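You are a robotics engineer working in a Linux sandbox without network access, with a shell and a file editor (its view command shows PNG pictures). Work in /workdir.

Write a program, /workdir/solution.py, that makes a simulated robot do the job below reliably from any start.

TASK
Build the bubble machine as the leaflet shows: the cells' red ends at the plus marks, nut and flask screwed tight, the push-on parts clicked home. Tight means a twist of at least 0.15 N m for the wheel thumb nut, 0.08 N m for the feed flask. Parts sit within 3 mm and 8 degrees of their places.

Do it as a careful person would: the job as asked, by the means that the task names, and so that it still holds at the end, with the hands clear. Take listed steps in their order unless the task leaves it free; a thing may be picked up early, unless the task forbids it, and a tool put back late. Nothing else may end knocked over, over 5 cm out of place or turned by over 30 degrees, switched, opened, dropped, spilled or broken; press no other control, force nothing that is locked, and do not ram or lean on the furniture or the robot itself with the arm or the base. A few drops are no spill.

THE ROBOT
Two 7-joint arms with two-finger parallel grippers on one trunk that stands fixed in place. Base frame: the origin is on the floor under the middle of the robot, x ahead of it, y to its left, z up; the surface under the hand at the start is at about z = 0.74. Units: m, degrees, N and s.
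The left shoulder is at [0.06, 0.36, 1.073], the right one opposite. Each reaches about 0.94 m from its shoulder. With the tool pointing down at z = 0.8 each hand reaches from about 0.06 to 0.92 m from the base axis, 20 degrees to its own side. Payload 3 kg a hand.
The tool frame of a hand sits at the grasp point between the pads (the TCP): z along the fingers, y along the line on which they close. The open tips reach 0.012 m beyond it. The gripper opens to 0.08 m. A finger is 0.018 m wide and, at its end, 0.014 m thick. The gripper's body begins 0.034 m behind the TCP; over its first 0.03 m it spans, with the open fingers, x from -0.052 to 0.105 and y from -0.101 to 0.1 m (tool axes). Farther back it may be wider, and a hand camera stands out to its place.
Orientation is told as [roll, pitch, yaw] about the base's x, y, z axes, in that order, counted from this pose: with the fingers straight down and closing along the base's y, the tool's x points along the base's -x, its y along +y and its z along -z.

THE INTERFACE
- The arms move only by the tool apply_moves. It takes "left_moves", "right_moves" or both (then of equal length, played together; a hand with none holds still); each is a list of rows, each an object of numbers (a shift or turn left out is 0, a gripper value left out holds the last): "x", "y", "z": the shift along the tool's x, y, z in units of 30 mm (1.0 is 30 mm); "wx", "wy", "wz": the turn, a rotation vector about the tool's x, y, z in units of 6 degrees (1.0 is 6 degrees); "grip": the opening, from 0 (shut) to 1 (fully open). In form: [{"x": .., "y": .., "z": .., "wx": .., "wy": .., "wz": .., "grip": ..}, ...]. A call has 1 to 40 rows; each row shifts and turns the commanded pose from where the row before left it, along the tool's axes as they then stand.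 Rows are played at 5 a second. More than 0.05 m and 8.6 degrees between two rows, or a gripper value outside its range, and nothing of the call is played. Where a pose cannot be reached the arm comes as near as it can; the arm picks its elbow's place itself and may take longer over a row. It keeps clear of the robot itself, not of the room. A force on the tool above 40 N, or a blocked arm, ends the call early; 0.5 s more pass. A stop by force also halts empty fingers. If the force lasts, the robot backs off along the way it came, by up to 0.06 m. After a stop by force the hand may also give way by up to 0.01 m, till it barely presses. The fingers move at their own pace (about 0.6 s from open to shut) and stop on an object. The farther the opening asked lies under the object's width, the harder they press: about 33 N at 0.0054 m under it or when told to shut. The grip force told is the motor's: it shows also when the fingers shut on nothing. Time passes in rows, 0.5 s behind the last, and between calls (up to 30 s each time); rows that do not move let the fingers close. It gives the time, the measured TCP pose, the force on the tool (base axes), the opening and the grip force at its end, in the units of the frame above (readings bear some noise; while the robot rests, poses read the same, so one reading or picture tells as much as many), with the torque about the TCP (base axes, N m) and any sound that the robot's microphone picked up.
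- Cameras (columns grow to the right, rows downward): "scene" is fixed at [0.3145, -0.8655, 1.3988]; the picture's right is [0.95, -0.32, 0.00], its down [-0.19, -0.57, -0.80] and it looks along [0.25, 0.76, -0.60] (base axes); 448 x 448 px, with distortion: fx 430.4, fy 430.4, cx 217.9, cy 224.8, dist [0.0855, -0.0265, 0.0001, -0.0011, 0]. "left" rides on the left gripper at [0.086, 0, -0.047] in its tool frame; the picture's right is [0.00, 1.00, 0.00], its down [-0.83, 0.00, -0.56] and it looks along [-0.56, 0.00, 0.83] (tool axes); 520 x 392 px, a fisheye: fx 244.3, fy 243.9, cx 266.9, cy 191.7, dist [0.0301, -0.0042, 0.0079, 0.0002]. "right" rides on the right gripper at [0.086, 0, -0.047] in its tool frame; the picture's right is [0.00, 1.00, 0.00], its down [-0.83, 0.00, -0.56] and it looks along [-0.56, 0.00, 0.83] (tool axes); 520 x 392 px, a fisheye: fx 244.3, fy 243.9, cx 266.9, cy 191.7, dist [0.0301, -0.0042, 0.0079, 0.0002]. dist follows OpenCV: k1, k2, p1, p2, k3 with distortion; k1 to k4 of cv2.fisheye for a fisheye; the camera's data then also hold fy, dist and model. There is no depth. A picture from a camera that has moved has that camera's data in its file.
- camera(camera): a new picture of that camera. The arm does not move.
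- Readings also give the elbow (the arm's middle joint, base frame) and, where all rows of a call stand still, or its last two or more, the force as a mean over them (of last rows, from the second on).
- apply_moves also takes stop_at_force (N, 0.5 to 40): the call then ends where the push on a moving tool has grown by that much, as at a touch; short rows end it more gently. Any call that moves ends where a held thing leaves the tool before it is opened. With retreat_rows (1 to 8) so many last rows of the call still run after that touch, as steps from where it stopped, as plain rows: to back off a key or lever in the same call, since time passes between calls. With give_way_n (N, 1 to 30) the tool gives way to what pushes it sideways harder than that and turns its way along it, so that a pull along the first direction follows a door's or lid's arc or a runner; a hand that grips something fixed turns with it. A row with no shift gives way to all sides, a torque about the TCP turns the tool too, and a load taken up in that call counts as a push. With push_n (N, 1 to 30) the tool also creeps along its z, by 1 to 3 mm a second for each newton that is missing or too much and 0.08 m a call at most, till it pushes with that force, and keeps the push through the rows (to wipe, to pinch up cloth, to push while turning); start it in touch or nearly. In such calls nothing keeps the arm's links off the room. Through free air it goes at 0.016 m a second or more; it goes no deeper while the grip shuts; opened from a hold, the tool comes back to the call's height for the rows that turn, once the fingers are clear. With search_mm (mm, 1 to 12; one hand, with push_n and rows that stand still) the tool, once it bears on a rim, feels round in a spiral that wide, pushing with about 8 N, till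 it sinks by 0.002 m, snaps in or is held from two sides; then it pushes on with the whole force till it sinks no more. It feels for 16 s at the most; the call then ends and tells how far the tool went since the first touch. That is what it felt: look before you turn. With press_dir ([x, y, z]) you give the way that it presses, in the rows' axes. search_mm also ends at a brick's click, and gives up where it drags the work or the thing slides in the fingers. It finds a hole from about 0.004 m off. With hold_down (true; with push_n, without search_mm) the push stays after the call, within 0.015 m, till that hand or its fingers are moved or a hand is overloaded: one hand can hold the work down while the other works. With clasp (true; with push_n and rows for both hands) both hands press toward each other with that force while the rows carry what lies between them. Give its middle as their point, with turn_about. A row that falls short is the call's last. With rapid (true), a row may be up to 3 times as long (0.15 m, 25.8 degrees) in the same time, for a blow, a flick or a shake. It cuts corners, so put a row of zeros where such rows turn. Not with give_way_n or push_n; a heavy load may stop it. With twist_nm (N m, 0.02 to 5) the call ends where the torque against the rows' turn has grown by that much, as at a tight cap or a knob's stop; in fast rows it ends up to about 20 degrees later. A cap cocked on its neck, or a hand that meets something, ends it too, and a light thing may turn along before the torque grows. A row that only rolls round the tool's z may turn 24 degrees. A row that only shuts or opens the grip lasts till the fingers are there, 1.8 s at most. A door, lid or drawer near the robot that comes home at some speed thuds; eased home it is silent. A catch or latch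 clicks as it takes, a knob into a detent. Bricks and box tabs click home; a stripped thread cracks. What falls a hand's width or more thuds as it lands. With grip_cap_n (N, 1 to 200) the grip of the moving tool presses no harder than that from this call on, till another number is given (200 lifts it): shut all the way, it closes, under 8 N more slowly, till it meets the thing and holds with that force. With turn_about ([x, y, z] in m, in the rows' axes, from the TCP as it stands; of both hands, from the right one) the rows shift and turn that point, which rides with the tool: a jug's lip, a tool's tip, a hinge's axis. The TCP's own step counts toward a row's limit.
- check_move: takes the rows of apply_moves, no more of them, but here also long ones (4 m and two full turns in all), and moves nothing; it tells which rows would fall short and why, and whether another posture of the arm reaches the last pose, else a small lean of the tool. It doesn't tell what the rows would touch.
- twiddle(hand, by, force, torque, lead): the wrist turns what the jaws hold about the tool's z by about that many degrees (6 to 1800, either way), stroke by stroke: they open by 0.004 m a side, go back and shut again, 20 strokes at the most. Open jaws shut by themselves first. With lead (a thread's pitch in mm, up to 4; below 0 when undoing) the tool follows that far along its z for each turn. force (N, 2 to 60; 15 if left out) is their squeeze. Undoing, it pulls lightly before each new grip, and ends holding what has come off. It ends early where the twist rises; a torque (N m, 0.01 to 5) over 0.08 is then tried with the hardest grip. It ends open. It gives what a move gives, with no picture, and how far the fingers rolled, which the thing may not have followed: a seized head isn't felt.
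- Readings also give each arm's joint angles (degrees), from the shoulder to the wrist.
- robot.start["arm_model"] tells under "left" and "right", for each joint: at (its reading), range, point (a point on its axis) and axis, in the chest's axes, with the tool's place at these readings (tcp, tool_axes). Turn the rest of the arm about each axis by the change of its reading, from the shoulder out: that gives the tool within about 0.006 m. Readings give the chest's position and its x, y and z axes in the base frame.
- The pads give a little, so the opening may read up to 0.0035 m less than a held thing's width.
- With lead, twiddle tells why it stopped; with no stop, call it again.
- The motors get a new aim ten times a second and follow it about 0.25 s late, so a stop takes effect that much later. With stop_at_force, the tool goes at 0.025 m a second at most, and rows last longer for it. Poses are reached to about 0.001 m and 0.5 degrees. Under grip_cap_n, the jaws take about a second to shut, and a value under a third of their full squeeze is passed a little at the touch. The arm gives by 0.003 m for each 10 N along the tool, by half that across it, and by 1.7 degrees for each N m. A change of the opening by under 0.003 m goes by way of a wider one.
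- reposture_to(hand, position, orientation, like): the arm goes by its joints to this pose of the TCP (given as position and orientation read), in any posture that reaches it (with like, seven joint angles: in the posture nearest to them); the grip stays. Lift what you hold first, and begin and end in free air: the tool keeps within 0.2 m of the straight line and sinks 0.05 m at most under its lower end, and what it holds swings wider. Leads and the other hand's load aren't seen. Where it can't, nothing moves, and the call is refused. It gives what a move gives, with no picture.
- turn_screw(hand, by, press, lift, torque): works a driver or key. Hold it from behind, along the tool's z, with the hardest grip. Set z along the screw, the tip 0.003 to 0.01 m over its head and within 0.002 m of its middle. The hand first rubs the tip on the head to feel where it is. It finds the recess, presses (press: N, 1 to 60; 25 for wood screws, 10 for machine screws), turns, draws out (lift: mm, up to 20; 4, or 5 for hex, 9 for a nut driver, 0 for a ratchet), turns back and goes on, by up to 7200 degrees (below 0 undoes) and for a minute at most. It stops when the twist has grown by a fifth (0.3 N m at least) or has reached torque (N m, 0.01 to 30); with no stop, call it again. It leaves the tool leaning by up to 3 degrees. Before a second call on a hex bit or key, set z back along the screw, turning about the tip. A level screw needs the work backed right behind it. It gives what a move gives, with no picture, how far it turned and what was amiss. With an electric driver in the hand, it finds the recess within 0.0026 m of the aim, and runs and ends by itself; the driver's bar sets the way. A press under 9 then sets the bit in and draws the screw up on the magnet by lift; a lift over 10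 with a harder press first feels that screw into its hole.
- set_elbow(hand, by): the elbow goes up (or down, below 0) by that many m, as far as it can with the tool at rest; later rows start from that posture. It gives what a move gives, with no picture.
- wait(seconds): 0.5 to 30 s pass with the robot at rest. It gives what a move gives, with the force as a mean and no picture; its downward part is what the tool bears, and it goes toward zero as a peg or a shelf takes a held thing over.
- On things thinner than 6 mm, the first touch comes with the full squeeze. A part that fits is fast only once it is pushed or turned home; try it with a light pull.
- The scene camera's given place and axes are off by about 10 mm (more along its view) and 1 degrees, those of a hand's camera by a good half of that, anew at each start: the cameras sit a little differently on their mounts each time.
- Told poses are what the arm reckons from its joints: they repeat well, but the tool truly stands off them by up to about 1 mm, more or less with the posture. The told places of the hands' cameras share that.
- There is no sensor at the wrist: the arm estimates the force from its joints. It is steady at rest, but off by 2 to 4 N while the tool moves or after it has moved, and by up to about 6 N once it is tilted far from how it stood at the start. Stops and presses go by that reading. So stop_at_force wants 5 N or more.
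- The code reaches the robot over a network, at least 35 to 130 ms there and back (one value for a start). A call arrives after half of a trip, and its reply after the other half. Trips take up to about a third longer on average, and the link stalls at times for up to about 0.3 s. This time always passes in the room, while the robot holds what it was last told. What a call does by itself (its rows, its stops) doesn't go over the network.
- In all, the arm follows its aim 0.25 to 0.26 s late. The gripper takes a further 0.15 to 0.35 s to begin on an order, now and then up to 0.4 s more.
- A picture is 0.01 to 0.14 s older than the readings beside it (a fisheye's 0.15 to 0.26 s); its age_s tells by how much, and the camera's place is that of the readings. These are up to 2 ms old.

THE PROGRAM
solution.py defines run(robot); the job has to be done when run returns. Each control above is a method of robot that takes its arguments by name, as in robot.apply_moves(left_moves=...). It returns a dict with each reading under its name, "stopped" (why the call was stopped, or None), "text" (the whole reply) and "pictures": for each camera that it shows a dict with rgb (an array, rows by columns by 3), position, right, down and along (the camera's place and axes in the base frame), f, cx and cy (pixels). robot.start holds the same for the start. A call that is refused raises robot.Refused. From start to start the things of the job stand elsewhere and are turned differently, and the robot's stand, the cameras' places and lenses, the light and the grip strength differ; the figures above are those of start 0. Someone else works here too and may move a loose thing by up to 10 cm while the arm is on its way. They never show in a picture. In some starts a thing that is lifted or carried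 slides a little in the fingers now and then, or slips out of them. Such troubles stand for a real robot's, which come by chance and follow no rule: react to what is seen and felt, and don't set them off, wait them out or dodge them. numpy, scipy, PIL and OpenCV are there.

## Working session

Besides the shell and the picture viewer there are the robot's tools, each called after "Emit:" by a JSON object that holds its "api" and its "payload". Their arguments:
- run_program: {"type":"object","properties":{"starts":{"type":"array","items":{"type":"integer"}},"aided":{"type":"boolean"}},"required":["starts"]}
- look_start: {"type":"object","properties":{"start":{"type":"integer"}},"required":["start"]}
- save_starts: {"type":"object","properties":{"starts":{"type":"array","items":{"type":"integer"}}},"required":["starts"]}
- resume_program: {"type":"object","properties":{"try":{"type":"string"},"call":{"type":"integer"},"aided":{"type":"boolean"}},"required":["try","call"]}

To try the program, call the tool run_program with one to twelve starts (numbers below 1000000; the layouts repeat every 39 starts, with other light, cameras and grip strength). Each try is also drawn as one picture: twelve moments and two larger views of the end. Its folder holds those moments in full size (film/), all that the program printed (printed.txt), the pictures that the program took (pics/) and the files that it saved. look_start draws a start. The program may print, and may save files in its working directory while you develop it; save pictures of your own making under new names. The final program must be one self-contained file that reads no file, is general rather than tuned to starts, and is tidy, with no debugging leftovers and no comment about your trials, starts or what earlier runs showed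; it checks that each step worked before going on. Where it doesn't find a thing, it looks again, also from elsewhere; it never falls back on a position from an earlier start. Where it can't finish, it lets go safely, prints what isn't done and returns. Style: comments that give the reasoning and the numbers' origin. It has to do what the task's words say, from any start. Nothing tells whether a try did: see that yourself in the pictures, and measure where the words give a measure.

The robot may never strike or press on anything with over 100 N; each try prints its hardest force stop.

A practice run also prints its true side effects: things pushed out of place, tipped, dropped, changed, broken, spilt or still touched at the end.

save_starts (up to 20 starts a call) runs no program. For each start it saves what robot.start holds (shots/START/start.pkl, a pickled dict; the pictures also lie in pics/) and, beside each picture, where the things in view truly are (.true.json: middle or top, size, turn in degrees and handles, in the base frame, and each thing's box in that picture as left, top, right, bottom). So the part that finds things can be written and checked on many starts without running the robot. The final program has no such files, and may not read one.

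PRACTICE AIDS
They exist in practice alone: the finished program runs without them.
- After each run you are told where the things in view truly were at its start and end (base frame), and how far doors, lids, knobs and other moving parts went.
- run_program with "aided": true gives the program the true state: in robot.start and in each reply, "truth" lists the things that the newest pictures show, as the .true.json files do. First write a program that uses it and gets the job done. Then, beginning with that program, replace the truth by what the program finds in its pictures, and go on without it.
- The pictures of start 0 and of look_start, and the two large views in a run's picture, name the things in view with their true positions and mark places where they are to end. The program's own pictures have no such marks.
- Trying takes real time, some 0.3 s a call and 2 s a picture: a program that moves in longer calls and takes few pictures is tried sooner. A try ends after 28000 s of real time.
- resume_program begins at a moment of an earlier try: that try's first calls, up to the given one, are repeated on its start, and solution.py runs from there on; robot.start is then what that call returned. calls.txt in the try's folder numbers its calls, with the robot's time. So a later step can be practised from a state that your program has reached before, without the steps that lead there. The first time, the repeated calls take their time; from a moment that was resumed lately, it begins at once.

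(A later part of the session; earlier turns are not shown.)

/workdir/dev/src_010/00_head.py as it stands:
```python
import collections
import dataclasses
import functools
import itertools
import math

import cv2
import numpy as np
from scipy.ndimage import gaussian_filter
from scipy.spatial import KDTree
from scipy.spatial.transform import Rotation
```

```bash
cd /workdir; ls; wc -l src/*; ls dev; cat dev/build.py
```

```text
dev
pics
runs
shots
solution.py
src
start0
v
    12 src/00_head.py
    77 src/10_geometry.py
   155 src/20_shapes.py
    22 src/30_paints.py
   106 src/35_models.py
   118 src/37_kinds.py
   180 src/40_view.py
   127 src/45_fit.py
   189 src/47_find.py
   249 src/50_bench.py
   181 src/60_hand.py
   294 src/65_plan.py
   492 src/70_fitter.py
  2202 total
L004r.pkl
L004r2.pkl
a5.py
a6.py
a7.py
a8.py
a8b.py
a9.py
based.pkl
build.py
cache_005_start16.pkl
cache_005_start23.pkl
cache_005_start3.pkl
cache_005_start33.pkl
cache_005_start8.pkl
cache_005_start9.pkl
cal4.pkl
cal5.py
cam.py
drops.py
dv.py
e1.py
ed.py
f1.py
f2.py
f3.py
f4.py
f5.py
f6.py
fits.py
found5.pkl
g1.py
g2.py
g3.py
g4.py
gym.py
h1.py
hull.py
jd.py
lay_005_start16.pkl
lay_005_start23.pkl
lay_005_start3.pkl
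lay_005_start33.pkl
lay_005_start8.pkl
lay_005_start9.pkl
lib.py
logs.py
m1.py
m2.py
m5.py
meas.py
mont.py
moved.py
n.sh
old
p1.py
p2.py
p3.py
p4.py
p5.py
parts5.pkl
pm.py
rec.py
reg.py
replay.py
show.py
slips.py
src_007
src_009
src_010
t1.py
t2.py
x_probe.py
x_search.py
"""usage: build.py [upto] [extra files...]  -> solution.py"""
import sys,glob,os
upto=sys.argv[1] if len(sys.argv)>1 else '99'
parts=[open(f).read().strip('\n') for f in sorted(glob.glob('/workdir/src/*.py')) if os.path.basename(f)[:2]<=upto]
parts+=[open('/workdir/dev/'+f).read().strip('\n') for f in sys.argv[2:]]
open('/workdir/solution.py','w').write('\n\n\n'.join(parts)+'\n')
```

```bash
cd /workdir; cat src/00_head.py src/10_geometry.py src/20_shapes.py src/30_paints.py
```

```text
import collections
import contextlib
import dataclasses
import functools
import itertools
import math

import cv2
import numpy as np
from scipy.ndimage import gaussian_filter
from scipy.spatial import KDTree
from scipy.spatial.transform import Rotation
# ---------------------------------------------------------------- geometry

MM = 0.001
UP = np.array([0.0, 0.0, 1.0])
HAND_DOWN = np.diag([-1.0, 1.0, -1.0])      # the tool's axes at roll = pitch = yaw = 0


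def frame(at=(0, 0, 0), axes=None):
    """A pose as a 4 x 4 matrix."""
    pose = np.eye(4)
    pose[:3, 3] = at
    if axes is not None:
        pose[:3, :3] = axes
    return pose


def turn(axis, degrees):
    """The rotation by so many degrees about "x", "y" or "z"."""
    i = "xyz".index(axis)
    j, k = (i + 1) % 3, (i + 2) % 3
    c, s = math.cos(math.radians(degrees)), math.sin(math.radians(degrees))
    matrix = np.eye(3)
    matrix[j, j], matrix[j, k], matrix[k, j], matrix[k, k] = c, -s, s, c
    return matrix


def upright(x, y, z, yaw=0.0):
    return frame((x, y, z), turn("z", yaw))


def inverse(pose):
    return frame(-pose[:3, :3].T @ pose[:3, 3], pose[:3, :3].T)


def carry(pose, points):
    """Points given in the frame of a pose, told in the frame outside it."""
    return np.asarray(points) @ pose[:3, :3].T + pose[:3, 3]


def shifted(pose, by):
    return frame(pose[:3, 3] + by, pose[:3, :3])


def raised(pose, height):
    return shifted(pose, height * UP)


def nudge(step):
    """The pose for six numbers: a shift and a rotation vector."""
    return frame(step[:3], Rotation.from_rotvec(step[3:6]).as_matrix())


def twist_of(pose):
    return np.r_[pose[:3, 3], Rotation.from_matrix(pose[:3, :3]).as_rotvec()]


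def gap(a, b):
    """How far two poses are apart: metres and degrees."""
    cosine = (np.trace(a[:3, :3].T @ b[:3, :3]) - 1) / 2
    return float(np.linalg.norm(a[:3, 3] - b[:3, 3])), math.degrees(math.acos(min(1.0, max(-1.0, cosine))))


def yaw_of(pose):
    return math.degrees(math.atan2(pose[1, 0], pose[0, 0]))


def lean_of(pose):
    return math.degrees(math.acos(min(1.0, max(-1.0, pose[2, 2]))))


def wrap(degrees, period=360.0):
    return (degrees + period / 2) % period - period / 2


def unit(vectors):
    vectors = np.asarray(vectors, float)
    return vectors / np.maximum(np.linalg.norm(vectors, axis=-1, keepdims=True), 1e-12)
# ---------------------------------------------------------------- shapes

def block(paint, x, y, z, yaw=0.0, roll=0.0):
    """A box, given by its (low, high) spans in mm; it rolls about its own middle and yaws about the origin."""
    spans = np.array([x, y, z], float) * MM
    return dict(paint=paint, half=(spans[:, 1] - spans[:, 0]) / 2,
                middle=turn("z", yaw) @ spans.mean(axis=1), axes=turn("z", yaw) @ turn("x", roll))


def lathe(paint, outline, x=0.0, y=0.0):
    """A turned piece: a closed outline of (radius, height) in mm about an upright axis through x, y."""
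    return dict(paint=paint, outline=np.array(outline, float) * MM, axis=np.array([x, y, 0.0]) * MM)


def rod(paint, radius, low, high, x=0.0, y=0.0):
    return lathe(paint, [(0, low), (radius, low), (radius, high), (0, high)], x, y)


def tube(paint, bore, radius, low, high, x=0.0, y=0.0):
    return lathe(paint, [(bore, low), (radius, low), (radius, high), (bore, high)], x, y)


def square_tube(paint, inner, outer, low, high, x=0.0, y=0.0):
    """Four walls; inner and outer are the half widths along x and y."""
    z = (low, high)
    return ([block(paint, sorted((x + s * inner[0], x + s * outer[0])), (y - outer[1], y + outer[1]), z)
             for s in (-1, 1)]
            + [block(paint, (x - inner[0], x + inner[0]), sorted((y + s * inner[1], y + s * outer[1])), z)
               for s in (-1, 1)])


class Shape:
    """A rigid thing made of boxes and turned pieces: it can be hit by rays and lists its edges."""

    EDGE_STEP = 1.5 * MM        # about 3 px in a close look, so that neighbouring samples are independent

    def __init__(self, *pieces):
        self.boxes = [p for p in pieces if "half" in p]
        self.lathes = [p for p in pieces if "outline" in p]
        # A band is one side of an outline, swept about its axis: x, y, r0, z0, r1, z1.
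        bands, self.band_paints = [], []
        for piece in self.lathes:
            for a, b in zip(piece["outline"], np.roll(piece["outline"], -1, axis=0)):
                if a[0] > 0 or b[0] > 0:
                    bands.append([*piece["axis"][:2], *a, *b])
                    self.band_paints.append(piece["paint"])
        self.bands = np.array(bands).reshape(-1, 6)
        self.paints = [p["paint"] for p in self.boxes] + self.band_paints
        self.crease_points, self.crease_ways = self._creases()
        self.low, self.high = self.crease_points.min(axis=0), self.crease_points.max(axis=0)
        self.middle = (self.low + self.high) / 2
        self.radius = float(np.linalg.norm(self.crease_points - self.middle, axis=1).max()) + MM

    def _spread(self, length):
        count = max(2, int(length / self.EDGE_STEP + 0.37))
        return (np.arange(count) + 0.5) / count

    def _creases(self):
        points, ways = [], []
        for box in self.boxes:
            for i in range(3):
                along = 2 * self._spread(2 * box["half"][i]) - 1
                for signs in itertools.product((-1, 1), repeat=2):
                    local = np.tile(np.insert(np.array(signs, float), i, 0), (len(along), 1))
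                    local[:, i] = along
                    points.append(box["middle"] + (local * box["half"]) @ box["axes"].T)
                    ways.append(np.tile(box["axes"][:, i], (len(along), 1)))
        for piece in self.lathes:
            for radius, z in piece["outline"]:
                if radius > 0:
                    a = 2 * np.pi * self._spread(2 * np.pi * radius)
                    points.append(piece["axis"] + np.c_[radius * np.cos(a), radius * np.sin(a), np.full(len(a), z)])
                    ways.append(np.c_[-np.sin(a), np.cos(a), np.zeros(len(a))])
        return np.concatenate(points), np.concatenate(ways)

    def skin(self):
        """Points all over the surface, close enough that no finger fits between them."""
        step = max(5 * MM, self.radius / 22)

        def line(low, high):
            return np.linspace(low, high, math.ceil(abs(high - low) / step) + 1)

        points = []
        for box in self.boxes:
            grid = np.stack(np.meshgrid(*(line(-half, half) for half in box["half"])), axis=-1).reshape(-1, 3)
            points.append(box["middle"] + grid[(abs(grid) == box["half"]).any(axis=1)] @ box["axes"].T)
        for x, y, r0, z0, r1, z1 in self.bands:
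            for share in line(0, math.hypot(r1 - r0, z1 - z0))[:-1] / math.hypot(r1 - r0, z1 - z0):
                radius = r0 + share * (r1 - r0)
                a = np.linspace(0, 2 * np.pi, 4 * math.ceil(radius / (2.5 * MM)) + 2)[:-1]
                points.append(np.c_[x + radius * np.cos(a), y + radius * np.sin(a), np.full(len(a), z0 + share * (z1 - z0))])
        return np.concatenate(points)

    def edges(self, eye):
        """Points and directions of all creases, and of the round sides' outlines as seen from the eye."""
        points, ways = [self.crease_points], [self.crease_ways]
        for x, y, r0, z0, r1, z1 in self.bands:
            if abs(z1 - z0) < MM:
                continue
            away = math.hypot(eye[0] - x, eye[1] - y)
            radius_at_eye = r0 + (r1 - r0) * (eye[2] - z0) / (z1 - z0)
            if away <= abs(radius_at_eye):
                continue
            share = self._spread(abs(z1 - z0))[:, None]
            for side in (-1, 1):
                a = math.atan2(eye[1] - y, eye[0] - x) + side * math.acos(radius_at_eye / away)
                start = np.array([x + r0 * math.cos(a), y + r0 * math.sin(a), z0])
                end = np.array([x + r1 * math.cos(a), y + r1 * math.sin(a), z1])
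                points.append(start + share * (end - start))
                ways.append(np.tile(unit(end - start), (len(share), 1)))
        return np.concatenate(points), np.concatenate(ways)

    def cast(self, eye, rays):
        """For unit rays from the eye: the distance to the first hit, the piece hit and its normal."""
        depth, piece, normal = np.full(len(rays), np.inf), np.full(len(rays), -1), np.zeros((len(rays), 3))

        def aimed_at(middle, radius):
            to = middle - eye
            return np.flatnonzero(rays @ to >= math.sqrt(to @ to - radius ** 2) if to @ to > radius ** 2
                                  else np.ones(len(rays), bool))

        def keep(which, t, index, normals):
            nearer = (t > 0) & (t < depth[which])
            depth[which[nearer]], piece[which[nearer]], normal[which[nearer]] = t[nearer], index, normals[nearer]

        with np.errstate(divide="ignore", invalid="ignore"):
            for index, box in enumerate(self.boxes):
                which = aimed_at(box["middle"], np.linalg.norm(box["half"]))
                if len(which):
                    start, way = (eye - box["middle"]) @ box["axes"], rays[which] @ box["axes"]
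                    a, b = (-box["half"] - start) / way, (box["half"] - start) / way
                    enter, leave = np.minimum(a, b), np.maximum(a, b).min(axis=1)
                    keep(which, np.where(enter.max(axis=1) < leave, enter.max(axis=1), -1), index,
                         box["axes"].T[enter.argmax(axis=1)])
            for index, (x, y, r0, z0, r1, z1) in enumerate(self.bands, len(self.boxes)):
                which = aimed_at(np.array([x, y, (z0 + z1) / 2]), math.hypot(max(r0, r1), (z1 - z0) / 2))
                if not len(which):
                    continue
                start, way = eye - (x, y, z0), rays[which]
                if z0 == z1:
                    t = -start[2] / way[:, 2]
                    r = np.hypot(start[0] + t * way[:, 0], start[1] + t * way[:, 1])
                    keep(which, np.where((r - r0) * (r - r1) <= 0, t, -1), index, np.tile(UP, (len(which), 1)))
                    continue
                slope = (r1 - r0) / (z1 - z0)
                r = r0 + slope * start[2]
                a = way[:, 0] ** 2 + way[:, 1] ** 2 - (slope * way[:, 2]) ** 2
                b = way[:, :2] @ start[:2] - r * slope * way[:, 2]
                root = np.sqrt(b * b - a * (start[:2] @ start[:2] - r * r))
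                for t in ((-b - root) / a, (-b + root) / a):
                    hit = start + t[:, None] * way
                    keep(which, np.where(hit[:, 2] * (hit[:, 2] - (z1 - z0)) <= 0, t, -1), index,
                         unit(np.c_[unit(hit[:, :2]), np.full(len(t), -slope)]))
        return depth, piece, normal
# Colours as the logarithm of red, green and blue over those of the table top, read off the parts' upper faces; then
# by how much a face may be darker and lighter than that.
PAINTS = {
    "table": (0.0, 0.0, 0.0, 1.0, 0.6),
    "black": (-0.53, -0.64, -0.5, 1.0, 0.25),
    "blue": (-0.98, -0.47, 0.22, 1.2, 0.35),
    "green": (-0.45, 0.1, -0.31, 0.65, 0.35),
    "grey": (-0.08, -0.18, -0.01, 0.9, 0.35),
    "label": (0.52, 0.44, 0.64, 0.6, 0.35),
    "mirror": (-0.42, -0.44, -0.42, 0.5, 0.2),        # bright metal that shows the table
    "olive": (-0.15, 0.14, -0.41, 0.95, 0.3),
    "orange": (0.43, -0.31, -0.87, 0.8, 0.4),
    "pink": (0.46, -0.12, 0.19, 0.95, 0.3),
    "purple": (-0.02, -0.48, 0.35, 0.8, 0.3),
    "red": (0.45, -0.8, -0.79, 0.85, 0.45),
    "sky": (0.32, 0.41, 0.73, 0.5, 0.3),
    "steel": (0.14, 0.04, 0.2, 0.6, 0.8),
    "teal": (-1.0, -0.15, -0.03, 1.2, 0.35),
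    "white": (0.62, 0.48, 0.59, 0.65, 0.45),
    "wood": (0.3, -0.08, -0.32, 1.0, 0.35),
    "yellow": (0.58, 0.28, -0.9, 0.75, 0.4),
}
```

```bash
cd /workdir; cat src/35_models.py src/37_kinds.py
```

```text
# ---------------------------------------------------------------- the kit
# Sizes are in mm, measured by fitting these models to close pictures; rounded corners make some look a little under
# size. A part's frame sits in the middle of its underside, or under its socket. The base's x runs toward the post;
# the wheel's row and the cells' row lie along it.

DECK = 20.0                                 # the top of the base's plate
WHEEL_ROW, CELL_ROW = 25.1, -42.8
MOTOR_AT, GEARBOX_AT, DISH_AT, POST_AT, KNOB_AT = -86.6, -11.5, 63.5, 115.5, -109.6
CELLS_AT = (-44.7, 21.5)
PIN_CIRCLE = 32.0                           # the radius on which the hub's six pins stand
RACK_TOP = 6.0
CUP_AT = POST_AT - DISH_AT                  # the arm reaches from the post to over the wick


def base_shape(plate_only=False):
    top = 19.2
    pieces = [block("purple", (-133, 133), (-69.4, 69.4), (3.5, top))]
    if plate_only:
        return Shape(*pieces)
    pieces += [block("purple", (POST_AT - 7.9, POST_AT + 7.9), (WHEEL_ROW - 7.9, WHEEL_ROW + 7.9), (top, 91.4)),
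               block("purple", (POST_AT - 4, POST_AT + 4), (WHEEL_ROW - 4, WHEEL_ROW + 4), (91.4, 104)),
               tube("purple", 12.9, 15.8, top, 31.2, MOTOR_AT, WHEEL_ROW),
               tube("purple", 21, 24.55, top, 27.2, MOTOR_AT, WHEEL_ROW),
               tube("purple", 27.1, 29.45, top, 25.2, DISH_AT, WHEEL_ROW),
               *square_tube("purple", (18.6, 12.6), (21.35, 15.35), top, 31, GEARBOX_AT, WHEEL_ROW),
               rod("steel", 3, top, 31.3, KNOB_AT, CELL_ROW)]
    ink = (top, top + 0.1)
    for x in CELLS_AT:
        pieces.append(block("white", (x + 16.8, x + 19.2), (-68.5, -58.5), ink))        # the upright of the plus
        for s in (-1, 1):
            pieces.append(block("white", (x + s * 18 - 5, x + s * 18 + 5), (-64.7, -62.3), ink))
            pieces.append(block("purple", sorted((x + s * 26, x + s * 28.3)), (CELL_ROW - 12.45, CELL_ROW + 12.45),
                                (top, 31.4)))
            pieces += [block("purple", sorted((x + s * 17, x + s * 23)),
                             sorted((CELL_ROW + t * 7.85, CELL_ROW + t * 10.15)), (top, 26.6)) for t in (-1, 1)]
    return Shape(*pieces)


def bossed_disc(paint, bore, radius, thickness, boss, height):
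    return lathe(paint, [(bore, 0), (radius, 0), (radius, thickness), (boss, thickness), (boss, height), (bore, height)])


SHAPES = {
    "base": base_shape(),
    "plate": base_shape(plate_only=True),
    "cell": Shape(rod("green", 6.8, 0, 38.7), rod("red", 6.8, 38.7, 48.6), rod("mirror", 2.6, 48.6, 50)),
    "knob": Shape(lathe("black", [(0, 11.5), (3.5, 11.5), (3.5, 0), (10.5, 0), (10.5, 11.3), (11, 11.8), (11, 16.4),
                                  (9.6, 18), (0, 18)])),
    "cover": Shape(*square_tube("white", (62.8, 13.3), (65.3, 15.8), 0.4, 17.9),
                   block("white", (-65.3, 65.3), (-15.8, 15.8), (17.9, 19.9))),
    "gearbox": Shape(block("yellow", (-18.1, 18.1), (-12.05, 12.05), (0.5, 39.7)), rod("white", 9.1, 39.7, 57.8),
                     rod("mirror", 4, 57.8, 75.8), rod("mirror", 3, 75.8, 91)),
    "motor": Shape(rod("black", 12, 1, 4.8), rod("mirror", 12, 4.8, 25), rod("steel", 11.8, 25, 25.4),
                   rod("steel", 2, 25.4, 38)),
    "fan": Shape(rod("orange", 7.6, 0, 23.5),
                 *[block("orange", (7, 22), (-7.5, 7.5), (5.8, 6.4), yaw=72 * k, roll=29.6) for k in range(5)]),
    "dish": Shape(lathe("blue", [(0, 0.8), (26.1, 0.8), (26.1, 25.7), (23.1, 25.7), (23.1, 4), (17.3, 4), (17.3, 13.3),
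                                 (13.5, 13.3), (13.5, 4), (0, 4)])),
    # The duct's inside looks teal from either end, as if it had a floor halfway; the grille's ring marks its top.
    "duct": Shape(tube("teal", 25.5, 28.5, 0.3, 55.7), rod("teal", 25.5, 27, 29), tube("teal", 12, 14, 53.7, 55.7)),
    "wick": Shape(rod("olive", 13, 1.7, 51.6)),
    "hub": Shape(bossed_disc("white", 4.1, 41.05, 3.5, 10.9, 17.8),
                 *[block("white", (PIN_CIRCLE - 3.05, PIN_CIRCLE + 3.05), (-3.05, 3.05), (3.5, 15.7), yaw=60 * k)
                   for k in range(6)]),
    "wand": Shape(*square_tube("pink", (3.4, 3.4), (7, 7), 0, 13.9), block("pink", (7, 26.9), (-2.9, 2.9), (0, 3.2)),
                  tube("pink", 12, 16.8, 0, 3.1, 43.4)),
    "nut": Shape(bossed_disc("red", 2.5, 29.65, 2.05, 13.55, 16.85)),
    "arm": Shape(*square_tube("grey", (4.4, 4.4), (8.9, 8.9), 0, 15.8), block("grey", (8.9, 38), (-5.8, 5.8), (0, 7.7)),
                 lathe("grey", [(2, 0), (14.7, 0), (14.7, 16), (10.5, 16), (10.5, 4), (2, 4)], CUP_AT)),
    # The label goes only part of the way round, so it is left out.
    "flask": Shape(rod("yellow", 9, 0, 15.3),
                   lathe("sky", [(0, 15.3), (10, 15.3), (15, 21), (17, 24), (17, 58.5), (15.5, 60), (0, 60)])),
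    "stand": Shape(block("wood", (-28, 28), (-28, 28), (0, 18))),
    "rack": Shape(block("wood", (-40, 40), (-35, 35), (0, RACK_TOP)),
                  *[block("wood", (x - 1.5, x + 1.5), (y - 3, y + 3), (RACK_TOP, 10))
                    for x in (-32, -14, 14, 32) for y in (-20, 20)]),
    # An A3 sheet that leans back by 24 degrees; its frame sits under the middle of its foot, with y to the back.
    "leaflet": Shape(block("white", (-217.5, 217.5), (62, 64), (-13.4, 296.6), roll=-24)),
}


@functools.cache
def wheel_shape(pins):
    """The hub with wands on some of its pins. Their sockets show its turn; their rings have too much play for that."""
    pieces = [piece for pin in pins for piece in (
        block("pink", (PIN_CIRCLE - 7, PIN_CIRCLE + 7), (-7, 7), (3.5, 17.4), yaw=60 * pin),
        block("pink", (PIN_CIRCLE + 7, PIN_CIRCLE + 17), (-2.9, 2.9), (3.2, 6.4), yaw=60 * pin))]
    return Shape(*SHAPES["hub"].boxes, *SHAPES["hub"].lathes, *pieces)


@functools.cache
def gripper_shape(opening):
    """The gripper in the tool's frame, at an opening in mm, a little larger than pictures and touch show it."""
    pieces = [block("white", (-23, 23), (-104, 104), (-66, -34)), block("white", (-32, 32), (-104, 104), (-105, -66)),
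              block("black", (-53, -28), (-17, 17), (-80, -44))]
    for s in (-1, 1):
        for paint, half, inner, outer, z in (("black", 9.5, 0, 14.5, (-10, 12)), ("white", 10, 4, 19, (-10, -2)),
                                             ("white", 11, 4, 27, (-34, -10))):
            pieces.append(block(paint, (-half, half), sorted((s * (opening / 2 + inner), s * (opening / 2 + outer))), z))
    return Shape(*pieces)


def fingertip_shape(opening):
    """The faces of the fingertips that the camera sees: a black pad on a white backing, at an opening in mm."""
    return Shape(*[block(paint, (8, 9), sorted((s * (opening / 2 + inner), s * (opening / 2 + outer))), (-9, 9.8))
                   for s in (-1, 1) for paint, inner, outer in (("black", 0, 9.8), ("white", 9.8, 14.3))])
@dataclasses.dataclass(frozen=True)
class Kind:
    """What the robot knows of one sort of part. Lengths are in mm, in the part's frame."""

    name: str
    paint: str                  # the paint to look for first
    repeat: int                 # it looks and fits the same after this turn about its z; 0 for a round part
    rests: tuple                # the ways it may lie, from the one it is mounted in to the farthest from that
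    grip: tuple = (0, 0, 0)     # where the TCP goes to mount it
    width: float = 0.0          # what the fingers then close on
    depth: float = 0.0          # how far it slides home from where it may first touch the machine
    across: tuple = (0,)        # the yaws of the tool that suit the grip, apart from the part's own repeats
    handles: tuple = ()         # more places to pick it up by: x, z, the axis on which the fingers close, the width
    snaps: bool = False         # whether it is a push-on part that clicks home
    lead: float = 0.0           # how far a screwed part sinks in one turn,
    torque: float = 0.0         # and the N m to tighten it with: a third more than the task asks
    squeeze: float = 30.0       # N


# A way to lie is the lean of a part's z and its roll about that; the odd ones follow from the shapes' hulls.
UPRIGHT, ON_SIDE, ON_FLANK, ON_END, UPSIDE_DOWN = (0, 0), (90, 0), (90, 90), (90, 180), (180, 0)
# The fingertips reach 12 mm beyond the TCP, so each grip is high enough for them to clear what lies below.
KINDS = {
    "cell": Kind("battery cell", "green", 0, (ON_SIDE, UPRIGHT), (-6.5, 0, 25), 13.6, 11.5, (0, 180)),
    "knob": Kind("speed knob", "black", 0, (UPRIGHT, ON_SIDE, UPSIDE_DOWN), (0, 0, 15), 22, 11.5, snaps=True),
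    "cover": Kind("battery cover", "white", 180, (UPRIGHT, ON_END, ON_FLANK, UPSIDE_DOWN), (0, 0, 16), 31.6, 14,
                  handles=((50, 10, "y", 31.6), (50, 10, "z", 19.5)), snaps=True),
    "gearbox": Kind("wheel gearbox", "yellow", 180, (UPRIGHT, ON_SIDE, ON_FLANK, (107, 0)), (0, 0, 59), 18, 11,
                    (0, 30, 60, 90, 120, 150)),
    "motor": Kind("fan motor", "steel", 0, (UPRIGHT, ON_SIDE), (0, 0, 26), 24, 11.5, snaps=True),
    "fan": Kind("fan", "orange", 72, (UPRIGHT, (129, 20)), (0, 0, 25.5), 15.4, 12, (0, 18, 36, 54),
                ((0, 21, "y", 15.4),), snaps=True),
    "dish": Kind("drip dish", "blue", 0, (UPRIGHT, ON_SIDE, UPSIDE_DOWN), (0, 0, 24), 52, 5.5),
    "duct": Kind("air duct", "teal", 0, (UPRIGHT, ON_SIDE, UPSIDE_DOWN), (0, 0, 50), 57, 50, snaps=True),
    "wick": Kind("foam wick", "olive", 0, (UPRIGHT, ON_SIDE), (0, 0, 48), 26, 9.5, squeeze=15),
    "hub": Kind("wheel hub", "white", 60, (UPRIGHT, UPSIDE_DOWN), (0, 0, 19), 21.8, 33),
    "wand": Kind("bubble wand", "pink", 360, (UPRIGHT, ON_END, (90, 101), (90, -101), (169, 0)), (2, 0, 14), 14, 13,
                 (0, 180), ((43.4, 1.5, "y", 33.6), (43.4, 1.5, "z", 3.1))),
    "nut": Kind("wheel thumb nut", "red", 0, (UPRIGHT, UPSIDE_DOWN), (0, 0, 17.5), 27, 15,
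                handles=((0, 1, "y", 59.3),), lead=1, torque=0.2),
    "arm": Kind("feed arm", "grey", 360, (UPRIGHT, ON_END, (90, 96), (90, -96), UPSIDE_DOWN), (0, 0, 14.5), 17.8, 12,
                (0, 180), ((CUP_AT, 8, "y", 29.4), (CUP_AT, 8, "z", 16)), snaps=True),
    "flask": Kind("feed flask", "sky", 0, (UPRIGHT, ON_SIDE, UPSIDE_DOWN), (0, 0, 50), 34, 12, lead=3, torque=0.11),
    "stand": Kind("flask stand", "wood", 90, (UPRIGHT,)),
    "rack": Kind("cell rack", "wood", 180, (UPRIGHT,)),
}


def tipped(way):
    return frame(axes=turn("y", way[0]) @ turn("z", way[1]))


def resting(kind, way, x, y, yaw):
    """The pose of a thing that touches the table lying one way, with its middle over x, y."""
    shape, pose = SHAPES[kind], tipped(way)
    middle = carry(pose, shape.middle)
    lowest = carry(pose, shape.crease_points)[:, 2].min() if way[0] else 0
    return upright(x, y, TABLE_Z, yaw) @ shifted(pose, -np.array([middle[0], middle[1], lowest]))


def resting_poses(kind, ways, x, y):
    """All the poses that it may have there, 12 degrees apart."""
    return [resting(kind, way, x, y, yaw) for way in ways
            for yaw in range(0, 360 if way[0] % 180 else KINDS[kind].repeat or 1, 12)]


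def end_over_end(kind, pose):
    """A pose turned over about the part's middle."""
    middle = SHAPES[kind].middle
    return pose @ frame(middle, turn("x", 180)) @ frame(-middle)


def settled(kind, pose):
    """A fitted pose without what pictures can't tell: a lean of a few degrees, a mm of height, a round part's roll."""
    lean, shape = lean_of(pose), SHAPES[kind]
    if kind == "wick" and lean > 96:                # both of its ends are alike
        return settled(kind, end_over_end(kind, pose))
    if lean > 174:
        return end_over_end(kind, settled(kind, end_over_end(kind, pose)))
    middle, bearing = carry(pose, shape.middle), math.degrees(math.atan2(pose[1, 2], pose[0, 2]))
    if lean < 6:
        level = frame(middle, turn("z", yaw_of(pose))) @ frame(-shape.middle)
        return level if level[2, 3] > TABLE_Z + 2.5 * MM else upright(*level[:2, 3], TABLE_Z, yaw_of(pose))
    if kind == "cell" and abs(lean - 90) < 3 and middle[2] < TABLE_Z + 16 * MM:
        level = resting(kind, ON_SIDE, *middle[:2], bearing)
        return raised(level, RACK_TOP * MM if middle[2] - level[2, 3] > RACK_TOP / 2 * MM else 0)
    if not KINDS[kind].repeat:
        pose = frame(middle, turn("z", bearing) @ turn("y", lean)) @ frame(-shape.middle)
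    return raised(pose, max(0, TABLE_Z - carry(pose, shape.crease_points)[:, 2].min()))


def misfit(kind, pose, seat):
    """How a part's middle lies from its place at a seat, in mm, and by how many degrees it is turned from it."""
    middle, repeat, local = SHAPES[kind].middle, KINDS[kind].repeat, inverse(seat) @ pose
    return ((carry(pose, middle) - carry(seat, middle)) / MM,
            math.hypot(lean_of(local), wrap(yaw_of(local), repeat) if repeat else 0))


def mounting_plan():
    """The leaflet's steps in their order: the sort of part, what it goes on, and the seats there that take one each."""
    def seat(x, y, z, yaw=0.0):
        return upright(x * MM, y * MM, z * MM, yaw)

    # A cell's z points to its red end, and the plus marks are at the post's side.
    return [("cell", "base", [seat(x - 25, CELL_ROW, DECK + 7) @ tipped(ON_SIDE) for x in CELLS_AT]),
            ("knob", "base", [seat(KNOB_AT, CELL_ROW, DECK)]),
            ("cover", "base", [seat(np.mean(CELLS_AT), CELL_ROW, DECK)]),
            ("gearbox", "base", [seat(GEARBOX_AT, WHEEL_ROW, DECK)]),
            ("motor", "base", [seat(MOTOR_AT, WHEEL_ROW, DECK)]),
            ("fan", "base", [seat(MOTOR_AT, WHEEL_ROW, DECK + 26)]),
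            ("dish", "base", [seat(DISH_AT, WHEEL_ROW, DECK)]),
            ("duct", "base", [seat(MOTOR_AT, WHEEL_ROW, DECK)]),
            ("wick", "dish", [seat(0, 0, 4)]),
            ("hub", "gearbox", [seat(0, 0, 58)]),
            ("wand", "hub", [seat(0, 0, 3.5, 60 * k) @ seat(PIN_CIRCLE, 0, 0) for k in range(6)]),
            ("nut", "hub", [seat(0, 0, 18)]),
            ("arm", "base", [seat(POST_AT, WHEEL_ROW, 92, 180)]),
            ("flask", "arm", [seat(CUP_AT, 0, 4)])]
```

```bash
cd /workdir; cat src/40_view.py src/45_fit.py
```

```text
# ---------------------------------------------------------------- pictures

TABLE_Z = 0.74
CAMERA_MOUNT = frame((0.086, 0, -0.047), turn("z", 90) @ turn("x", -34.24))      # as told, in the tool's frame


class Lens:
    """The fisheye of a hand camera (OpenCV's model) and the way it sits on the tool."""

    def __init__(self, picture):
        self.focal = np.array([picture["f"], picture["fy"]], float)
        self.centre = np.array([picture["cx"], picture["cy"]], float)
        self.angles = np.linspace(0, 1.6, 3201)
        self.radii = self.angles * np.polyval([*np.array(picture["dist"])[3::-1], 1.0], self.angles ** 2)
        self.error = np.eye(4)          # the true camera in the told camera's frame

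    def project(self, local):
        off_axis = np.hypot(local[..., 0], local[..., 1]) + 1e-12
        radius = np.interp(np.arctan2(off_axis, local[..., 2]), self.angles, self.radii)
        return self.centre + self.focal * local[..., :2] * (radius / off_axis)[..., None]

    def rays(self, pixels):
        flat = (pixels - self.centre) / self.focal
        radius = np.linalg.norm(flat, axis=-1, keepdims=True) + 1e-12
        angle = np.interp(radius, self.radii, self.angles)
        return np.concatenate([flat / radius * np.sin(angle), np.cos(angle)], axis=-1)


class View:
    """One picture of a hand camera, with the tool's pose and the gripper's opening at that time."""

    def __init__(self, picture, lens, tool, opening):
        self.lens, self.tool, self.opening = lens, tool, opening
        self.rgb = np.asarray(picture["rgb"], np.float32)
        self.told = tool @ CAMERA_MOUNT
        self.gripper = (gripper_shape(round(opening / MM)), tool)

    @property
    def pose(self):
        return self.told @ self.lens.error

    @property
    def eye(self):
        return self.pose[:3, 3]

    def project(self, points):
        return self.lens.project(carry(inverse(self.pose), points))

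    def rays(self, pixels):
        return self.lens.rays(pixels) @ self.pose[:3, :3].T

    def shows(self, pixels, margin=4):
        """Whether pixels lie in the picture and inside the lens's circle (1.12 rad off the axis)."""
        size = np.array(self.rgb.shape[1::-1])
        return (((pixels > margin) & (pixels < size - 1 - margin)).all(axis=-1)
                & (np.linalg.norm((pixels - self.lens.centre) / self.lens.focal, axis=-1) < 1.12))

    def sample(self, pixels, image=None):
        grid = np.asarray(pixels, np.float32).reshape(len(pixels), -1, 2)
        values = cv2.remap(self.rgb if image is None else image, grid, None, cv2.INTER_CUBIC,
                           borderMode=cv2.BORDER_REPLICATE)
        return values.reshape(np.shape(pixels)[:-1] + (-1,))

    def tones(self):
        """Log colours over those of the table top nearby, which takes out exposure, colour cast and uneven light."""
        logs = np.log(cv2.GaussianBlur(self.rgb, (0, 0), 0.7) + 6)
        red, blue = logs[..., 0] - logs[..., 1], logs[..., 2] - logs[..., 1]
        # The table is the commonest pale green.
        counts, *bounds = np.histogram2d(red.ravel(), blue.ravel(), 35, [[-0.35, 0], [-0.42, -0.07]])
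        peak = np.unravel_index(cv2.GaussianBlur(counts, (0, 0), 1.5).argmax(), counts.shape)
        weight = np.exp(-((red - bounds[0][peak[0]]) ** 2 + (blue - bounds[1][peak[1]]) ** 2) / (2 * 0.04 ** 2))
        sums = np.dstack([logs * weight[..., None], weight]).astype(np.float32)
        small = cv2.GaussianBlur(cv2.resize(sums, None, fx=0.25, fy=0.25, interpolation=cv2.INTER_AREA), (0, 0), 5)
        sums = cv2.resize(small, sums.shape[1::-1]) + 0.05 * sums.mean(axis=(0, 1))
        return logs - sums[..., :3] / sums[..., 3:]


def likeness(tones, paint):
    """How much tones look like a paint, from 0 to 1.

    Blur mixes a paint with the table and gloss whitens it, so its hue may be paler than the given one. Its
    brightness has wide limits, since it changes with the way a face is turned.
    """
    *colour, darker, lighter = PAINTS[paint]
    hue, level = np.array(colour, np.float32) - np.float32(np.mean(colour)), np.mean(colour)
    brightness = tones.mean(axis=-1)
    hues, strength = tones - brightness[..., None], float(np.linalg.norm(hue))
    share = np.clip(hues @ hue / max(strength ** 2, 1e-9), 0.7, 1.3)
    slack = 0.07 if paint == "steel" else 0.035 + 0.11 * strength           # steel takes on the hue of the room
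    miss = ((hues - share[..., None] * hue) ** 2).sum(axis=-1) / slack ** 2
    miss += ((brightness - np.clip(brightness, level - darker, level + lighter)) / 0.15) ** 2
    return (1 - likeness(tones, "table") if paint == "steel" else 1) / (1 + miss ** 2)


def cast_scene(bodies, eye, rays):
    """What rays meet among (shape, pose) bodies on the table: distance, body, colour and the face's normal."""
    with np.errstate(divide="ignore"):
        depth = np.where(rays[:, 2] < 0, (TABLE_Z - 3 * MM - eye[2]) / rays[:, 2], np.inf)
    owner, colour, normal = np.full(len(rays), -1), np.zeros((len(rays), 3)), np.tile(UP, (len(rays), 1))
    for index, (shape, pose) in enumerate(bodies):
        to = carry(pose, shape.middle) - eye
        reach = to @ to - shape.radius ** 2
        which = np.flatnonzero(rays @ to >= math.sqrt(reach)) if reach > 0 else np.arange(len(rays))
        if len(which):
            t, piece, n = shape.cast(carry(inverse(pose), eye), rays[which] @ pose[:3, :3])
            nearer = t < depth[which]
            which = which[nearer]
            depth[which], owner[which], normal[which] = t[nearer], index, n[nearer] @ pose[:3, :3].T
            colour[which] = np.array([PAINTS[p][:3] for p in shape.paints])[piece[nearer]]
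    return depth, owner, colour, normal


def hue_first(log_colour):
    """Log colours with the brightness cut to a quarter, since shade changes it far more than the hue."""
    return log_colour - 0.75 * log_colour.mean(axis=-1, keepdims=True)


class Edges:
    """The visible edges of one body in one view, and where the picture shows them."""

    def __init__(self, view, shape, pose, others=(), only=None):
        """With only, a test of points in the shape's frame, the shape is a piece of the gripper itself."""
        eye = view.eye
        points, ways = shape.edges(carry(inverse(pose), eye))
        if only:
            points, ways = points[only(points)], ways[only(points)]
        world = carry(pose, points)
        pixels = view.project(world)
        along = view.project(world + MM * ways @ pose[:3, :3].T) - pixels
        bodies = [(shape, pose), *([] if only else [view.gripper]), *others]
        distance = np.linalg.norm(world - eye, axis=1)
        seen = np.flatnonzero(view.shows(pixels) & (np.linalg.norm(along, axis=1) > 0.15))
        seen = seen[cast_scene(bodies, eye, unit(world[seen] - eye))[0] > distance[seen] - 0.3 * MM]
        across = unit(along[seen]) @ np.array([[0.0, 1.0], [-1.0, 0.0]])
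        sides = [cast_scene(bodies, eye, view.rays(pixels[seen] + s * across)) for s in (-0.8, 0.8)]
        (depth_a, owner_a, colour_a, normal_a), (depth_b, owner_b, colour_b, normal_b) = sides
        # Light comes mostly from above: upright faces are darker, and so is what lies deeper behind an edge.
        shade = 0.45 * (abs(normal_b[:, 2]) - abs(normal_a[:, 2]))
        self.plain = (colour_a == colour_b).all(axis=1)
        behind = np.clip((np.minimum(depth_a, 9) - np.minimum(depth_b, 9)) / (3 * MM), -1, 1)
        shade += np.where(self.plain & (abs(behind) == 1), 0.25 * behind, 0)
        expected = hue_first(colour_b - colour_a + shade[:, None])
        keep = (np.linalg.norm(expected, axis=1) > 0.06) & (owner_a != 1) & (owner_b != 1)
        self.view, self.points, self.pixels = view, points[seen][keep], pixels[seen][keep]
        self.index = seen[keep]
        self.across, self.expected, self.plain = across[keep], expected[keep], self.plain[keep]
        self.found, self.trust = self.pixels, np.zeros(len(self.pixels))

    def search(self, pose, reach):
        """Looks across each edge, up to reach pixels from where the pose puts it, for the expected step."""
        if not len(self.points):
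            return
        pixels = self.view.project(carry(pose, self.points))
        steps = np.arange(-reach - 2, reach + 2.01, 0.5)
        line = pixels[:, None] + steps[:, None] * self.across[:, None]
        along = self.across[:, None, ::-1] * (0.8, -0.8)
        profile = np.maximum(self.view.sample(np.stack([line - along, line, line + along], axis=2)).mean(axis=2), 0)
        slope = np.linalg.norm(profile[:, 2:] - profile[:, :-2], axis=2)[:, 2:-2]
        logs = hue_first(np.log(profile + 10))
        both, hue = (np.einsum("nsc,nc->ns", logs[:, 6:] - logs[:, :-6], step)
                     / np.maximum((step ** 2).sum(axis=1, keepdims=True), 0.06 ** 2)
                     for step in (self.expected, self.expected - self.expected.mean(axis=1, keepdims=True)))
        # Which of two like faces is the lighter depends on the lamps, and in the hand's shadow only the hue is left.
        agree = np.clip(1.6 * np.where(self.plain[:, None], abs(both), np.maximum(both, 0.8 * hue)), 0, 1)[:, 1:-1]
        left, middle, right = slope[:, :-2], slope[:, 1:-1], slope[:, 2:]
        steps = steps[4:-4]
        merit = (agree ** 2 * np.sqrt(middle) * ((middle >= left) & (middle > right))
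                 * np.exp(-0.5 * (steps / reach) ** 2))
        best = np.arange(len(merit)), merit.argmax(axis=1)
        bend = np.minimum(left[best] - 2 * middle[best] + right[best], -1e-6)
        offset = steps[best[1]] + np.clip(0.25 * (left[best] - right[best]) / bend, -0.25, 0.25)
        self.found = pixels + offset[:, None] * self.across
        self.trust = (agree[best] * np.clip(middle[best] / 12, 0, 1) * (merit[best] > 0)
                      * np.where(self.plain, 0.3 * (reach < 3), 1.0))

    def misses(self, pose, camera=None):
        """How many pixels each edge lies from the step found for it."""
        to_camera = inverse(self.view.pose if camera is None else camera) @ pose
        return ((self.view.lens.project(carry(to_camera, self.points)) - self.found) * self.across).sum(axis=1)
# ---------------------------------------------------------------- finding and measuring

FLAT = (0, 1, 5)            # the freedoms of a thing that lies on the table: x, y and yaw
ALL_SIX = (0, 1, 2, 3, 4, 5)


class Patch:
    """A level square of the scene as one view shows it, on a grid that all views share."""

    def __init__(self, view, middle, cells, step, hiding=()):
        line = np.arange(-cells, cells + 1) * step
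        self.points = middle + np.stack([*np.meshgrid(line, line, indexing="ij"), np.zeros((len(line),) * 2)], axis=-1)
        self.eye, self.rays = view.eye, unit(self.points - view.eye)
        pixels = view.project(self.points)
        self.tones = view.sample(pixels, view.tones)
        self.depth, owner, *_ = (values.reshape(pixels.shape[:2] + values.shape[1:]) for values in
                                 cast_scene([view.gripper, *hiding], self.eye, self.rays.reshape(-1, 3)))
        self.depth[owner < 0] = np.inf
        self.seen = view.shows(pixels) & (owner != 0)
        self.table = likeness(self.tones, "table")


def match(views, shape, poses, span, hiding=()):
    """Slides each of some poses over the table by up to span and returns the best (score, pose).

    The score is the share of the outline's inside that has the shape's paints, less what shows bare table there and
    what spills over into a rim around it: near 1 for a true find, under a half for a false one.
    """
    step = max(1.2 * MM, shape.radius / 28)
    middle = np.mean([carry(pose, shape.middle) for pose in poses], axis=0)
    height = max(np.ptp(carry(pose, shape.crease_points)[:, 2]) for pose in poses)
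    slide, paints = math.ceil(span / step), sorted(set(shape.paints) - {"mirror"})
    codes = np.array([paints.index(paint) if paint in paints else -1 for paint in shape.paints] + [-1])
    gains = np.zeros((len(poses), 2 * slide + 1, 2 * slide + 1))
    areas, whole = np.zeros_like(gains), np.zeros(len(poses))
    for view in views:
        slant = min(2.0, np.linalg.norm((middle - view.eye)[:2]) / abs(view.eye[2] - middle[2]))
        patch = Patch(view, middle, math.ceil((shape.radius + 0.6 * height * slant) / step) + 4 + slide, step, hiding)
        inner = (slice(slide, -slide or None),) * 2
        likes = [likeness(patch.tones, paint) for paint in paints]
        own = np.max(likes, axis=0)
        layers = np.dstack([*(0.7 * like + 0.3 * own - patch.table for like in likes), -own, np.ones_like(own)])
        layers = (layers * patch.seen[..., None]).astype(np.float32)
        rays = patch.rays[inner]
        for i, pose in enumerate(poses):
            depth, piece, _ = shape.cast(carry(inverse(pose), patch.eye), rays.reshape(-1, 3) @ pose[:3, :3])
            code = codes[piece].reshape(rays.shape[:2])
            away = cv2.distanceTransform((piece < 0).reshape(code.shape).astype(np.uint8), cv2.DIST_L2, 3)
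            whole[i] = max(whole[i], (code >= 0).sum())
            code[depth.reshape(code.shape) > patch.depth[inner] + MM] = -1
            masks = [*(code == k for k in range(len(paints))), (away > 1.5) & (away < 4), code >= 0]
            sums = [cv2.matchTemplate(layers[..., k], mask.astype(np.float32), cv2.TM_CCORR)
                    for k, mask in enumerate(masks)]
            gains[i] += sum(sums[:-1])
            areas[i] += sums[-1]
    # Less than half an outline seen, in all the views together, is too little to go by.
    scores = gains / np.maximum(areas, 0.5 * whole[:, None, None] + 1)
    i, x, y = np.unravel_index(scores.argmax(), scores.shape)
    return float(scores[i, x, y]), shifted(poses[i], np.array([x - slide, y - slide, 0]) * step)


def slopes(function, count, step=1e-6):
    """The derivatives of a function of so many numbers at zero, as columns, and its value there."""
    value = function(np.zeros(count))
    return np.column_stack([(function(step * way) - value) / step for way in np.eye(count)]), value


def robust_step(jacobian, misses, trust, reach, stiffness, offset):
    """The least-squares step that ignores stray edges; stiffness and offset describe what was known before."""
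    step = np.zeros(jacobian.shape[1])
    for scale in (1, 1, 0.7, 0.7, 0.5, 0.5):
        weight = trust / (1 + ((misses + jacobian @ step) / max(0.6, scale * reach / 2)) ** 2) ** 2
        normal = jacobian.T @ (jacobian * weight[:, None]) + np.diag(stiffness ** 2)
        step = -np.linalg.solve(normal, jacobian.T @ (weight * misses) + stiffness ** 2 * offset)
    return step


def fit(views, shape, pose, free=FLAT, others=(), reaches=(5, 3, 2, 2), axes=None, doubt=(0.02, 0.3)):
    """Moves a pose till the shape's edges lie on those in the views. Returns it and the share of edges that agree.

    It shifts along and turns about the chosen ones of the given axes (else the room's), through the shape's middle.
    doubt is how far the first pose may be off, in m and rad.
    """
    pivot = frame(carry(pose, shape.middle), axes)
    local, free, total = inverse(pivot) @ pose, list(free), np.zeros(len(free))
    stiffness = np.broadcast_to(1 / np.array(doubt, float).reshape(2, -1), (2, 3)).ravel()[free]

    def moved(step):
        six = np.zeros(6)
        six[free] = total + step
        return pivot @ nudge(six) @ local

    for turn_number, reach in enumerate(reaches):
        pose = moved(0)
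        if turn_number % 2 == 0:
            edges = [Edges(view, shape, pose, others) for view in views]
        for edge in edges:
            edge.search(pose, reach)
        # The errors of neighbouring edges go together: at best they count as ten readings of half a pixel.
        trust = np.concatenate([edge.trust for edge in edges])
        trust *= 40 / max(40, trust.sum())
        jacobian, misses = slopes(lambda step: np.concatenate([edge.misses(moved(step)) for edge in edges]), len(free))
        total += robust_step(jacobian, misses, trust, reach, stiffness, total)
    pose = moved(0)
    return pose, agreement(edges, pose)


def hits(edges, pose, plain=False):
    """For the edges between two colours, or for all: whether each was found within a pixel of where it belongs."""
    return np.concatenate([((abs(e.misses(pose)) < 1) & (e.trust > 0.15))[~e.plain | plain] for e in edges])


def agreement(edges, pose):
    """The share of the edges between two colours that were found."""
    found = hits(edges, pose)
    return float(found.sum() / max(len(found), 20))


def evidence(views, shape, pose, others=()):
    """How much the views speak for a pose as against others of the same shape, with all its edges.

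    Two in three true edges are found, and one in five false ones, so an edge counts by how far it is from between.
    """
    edges = [Edges(view, shape, pose, others) for view in views]
    for edge in edges:
        edge.search(pose, 2)
    return float((hits(edges, pose, plain=True) - 0.42).sum())
```

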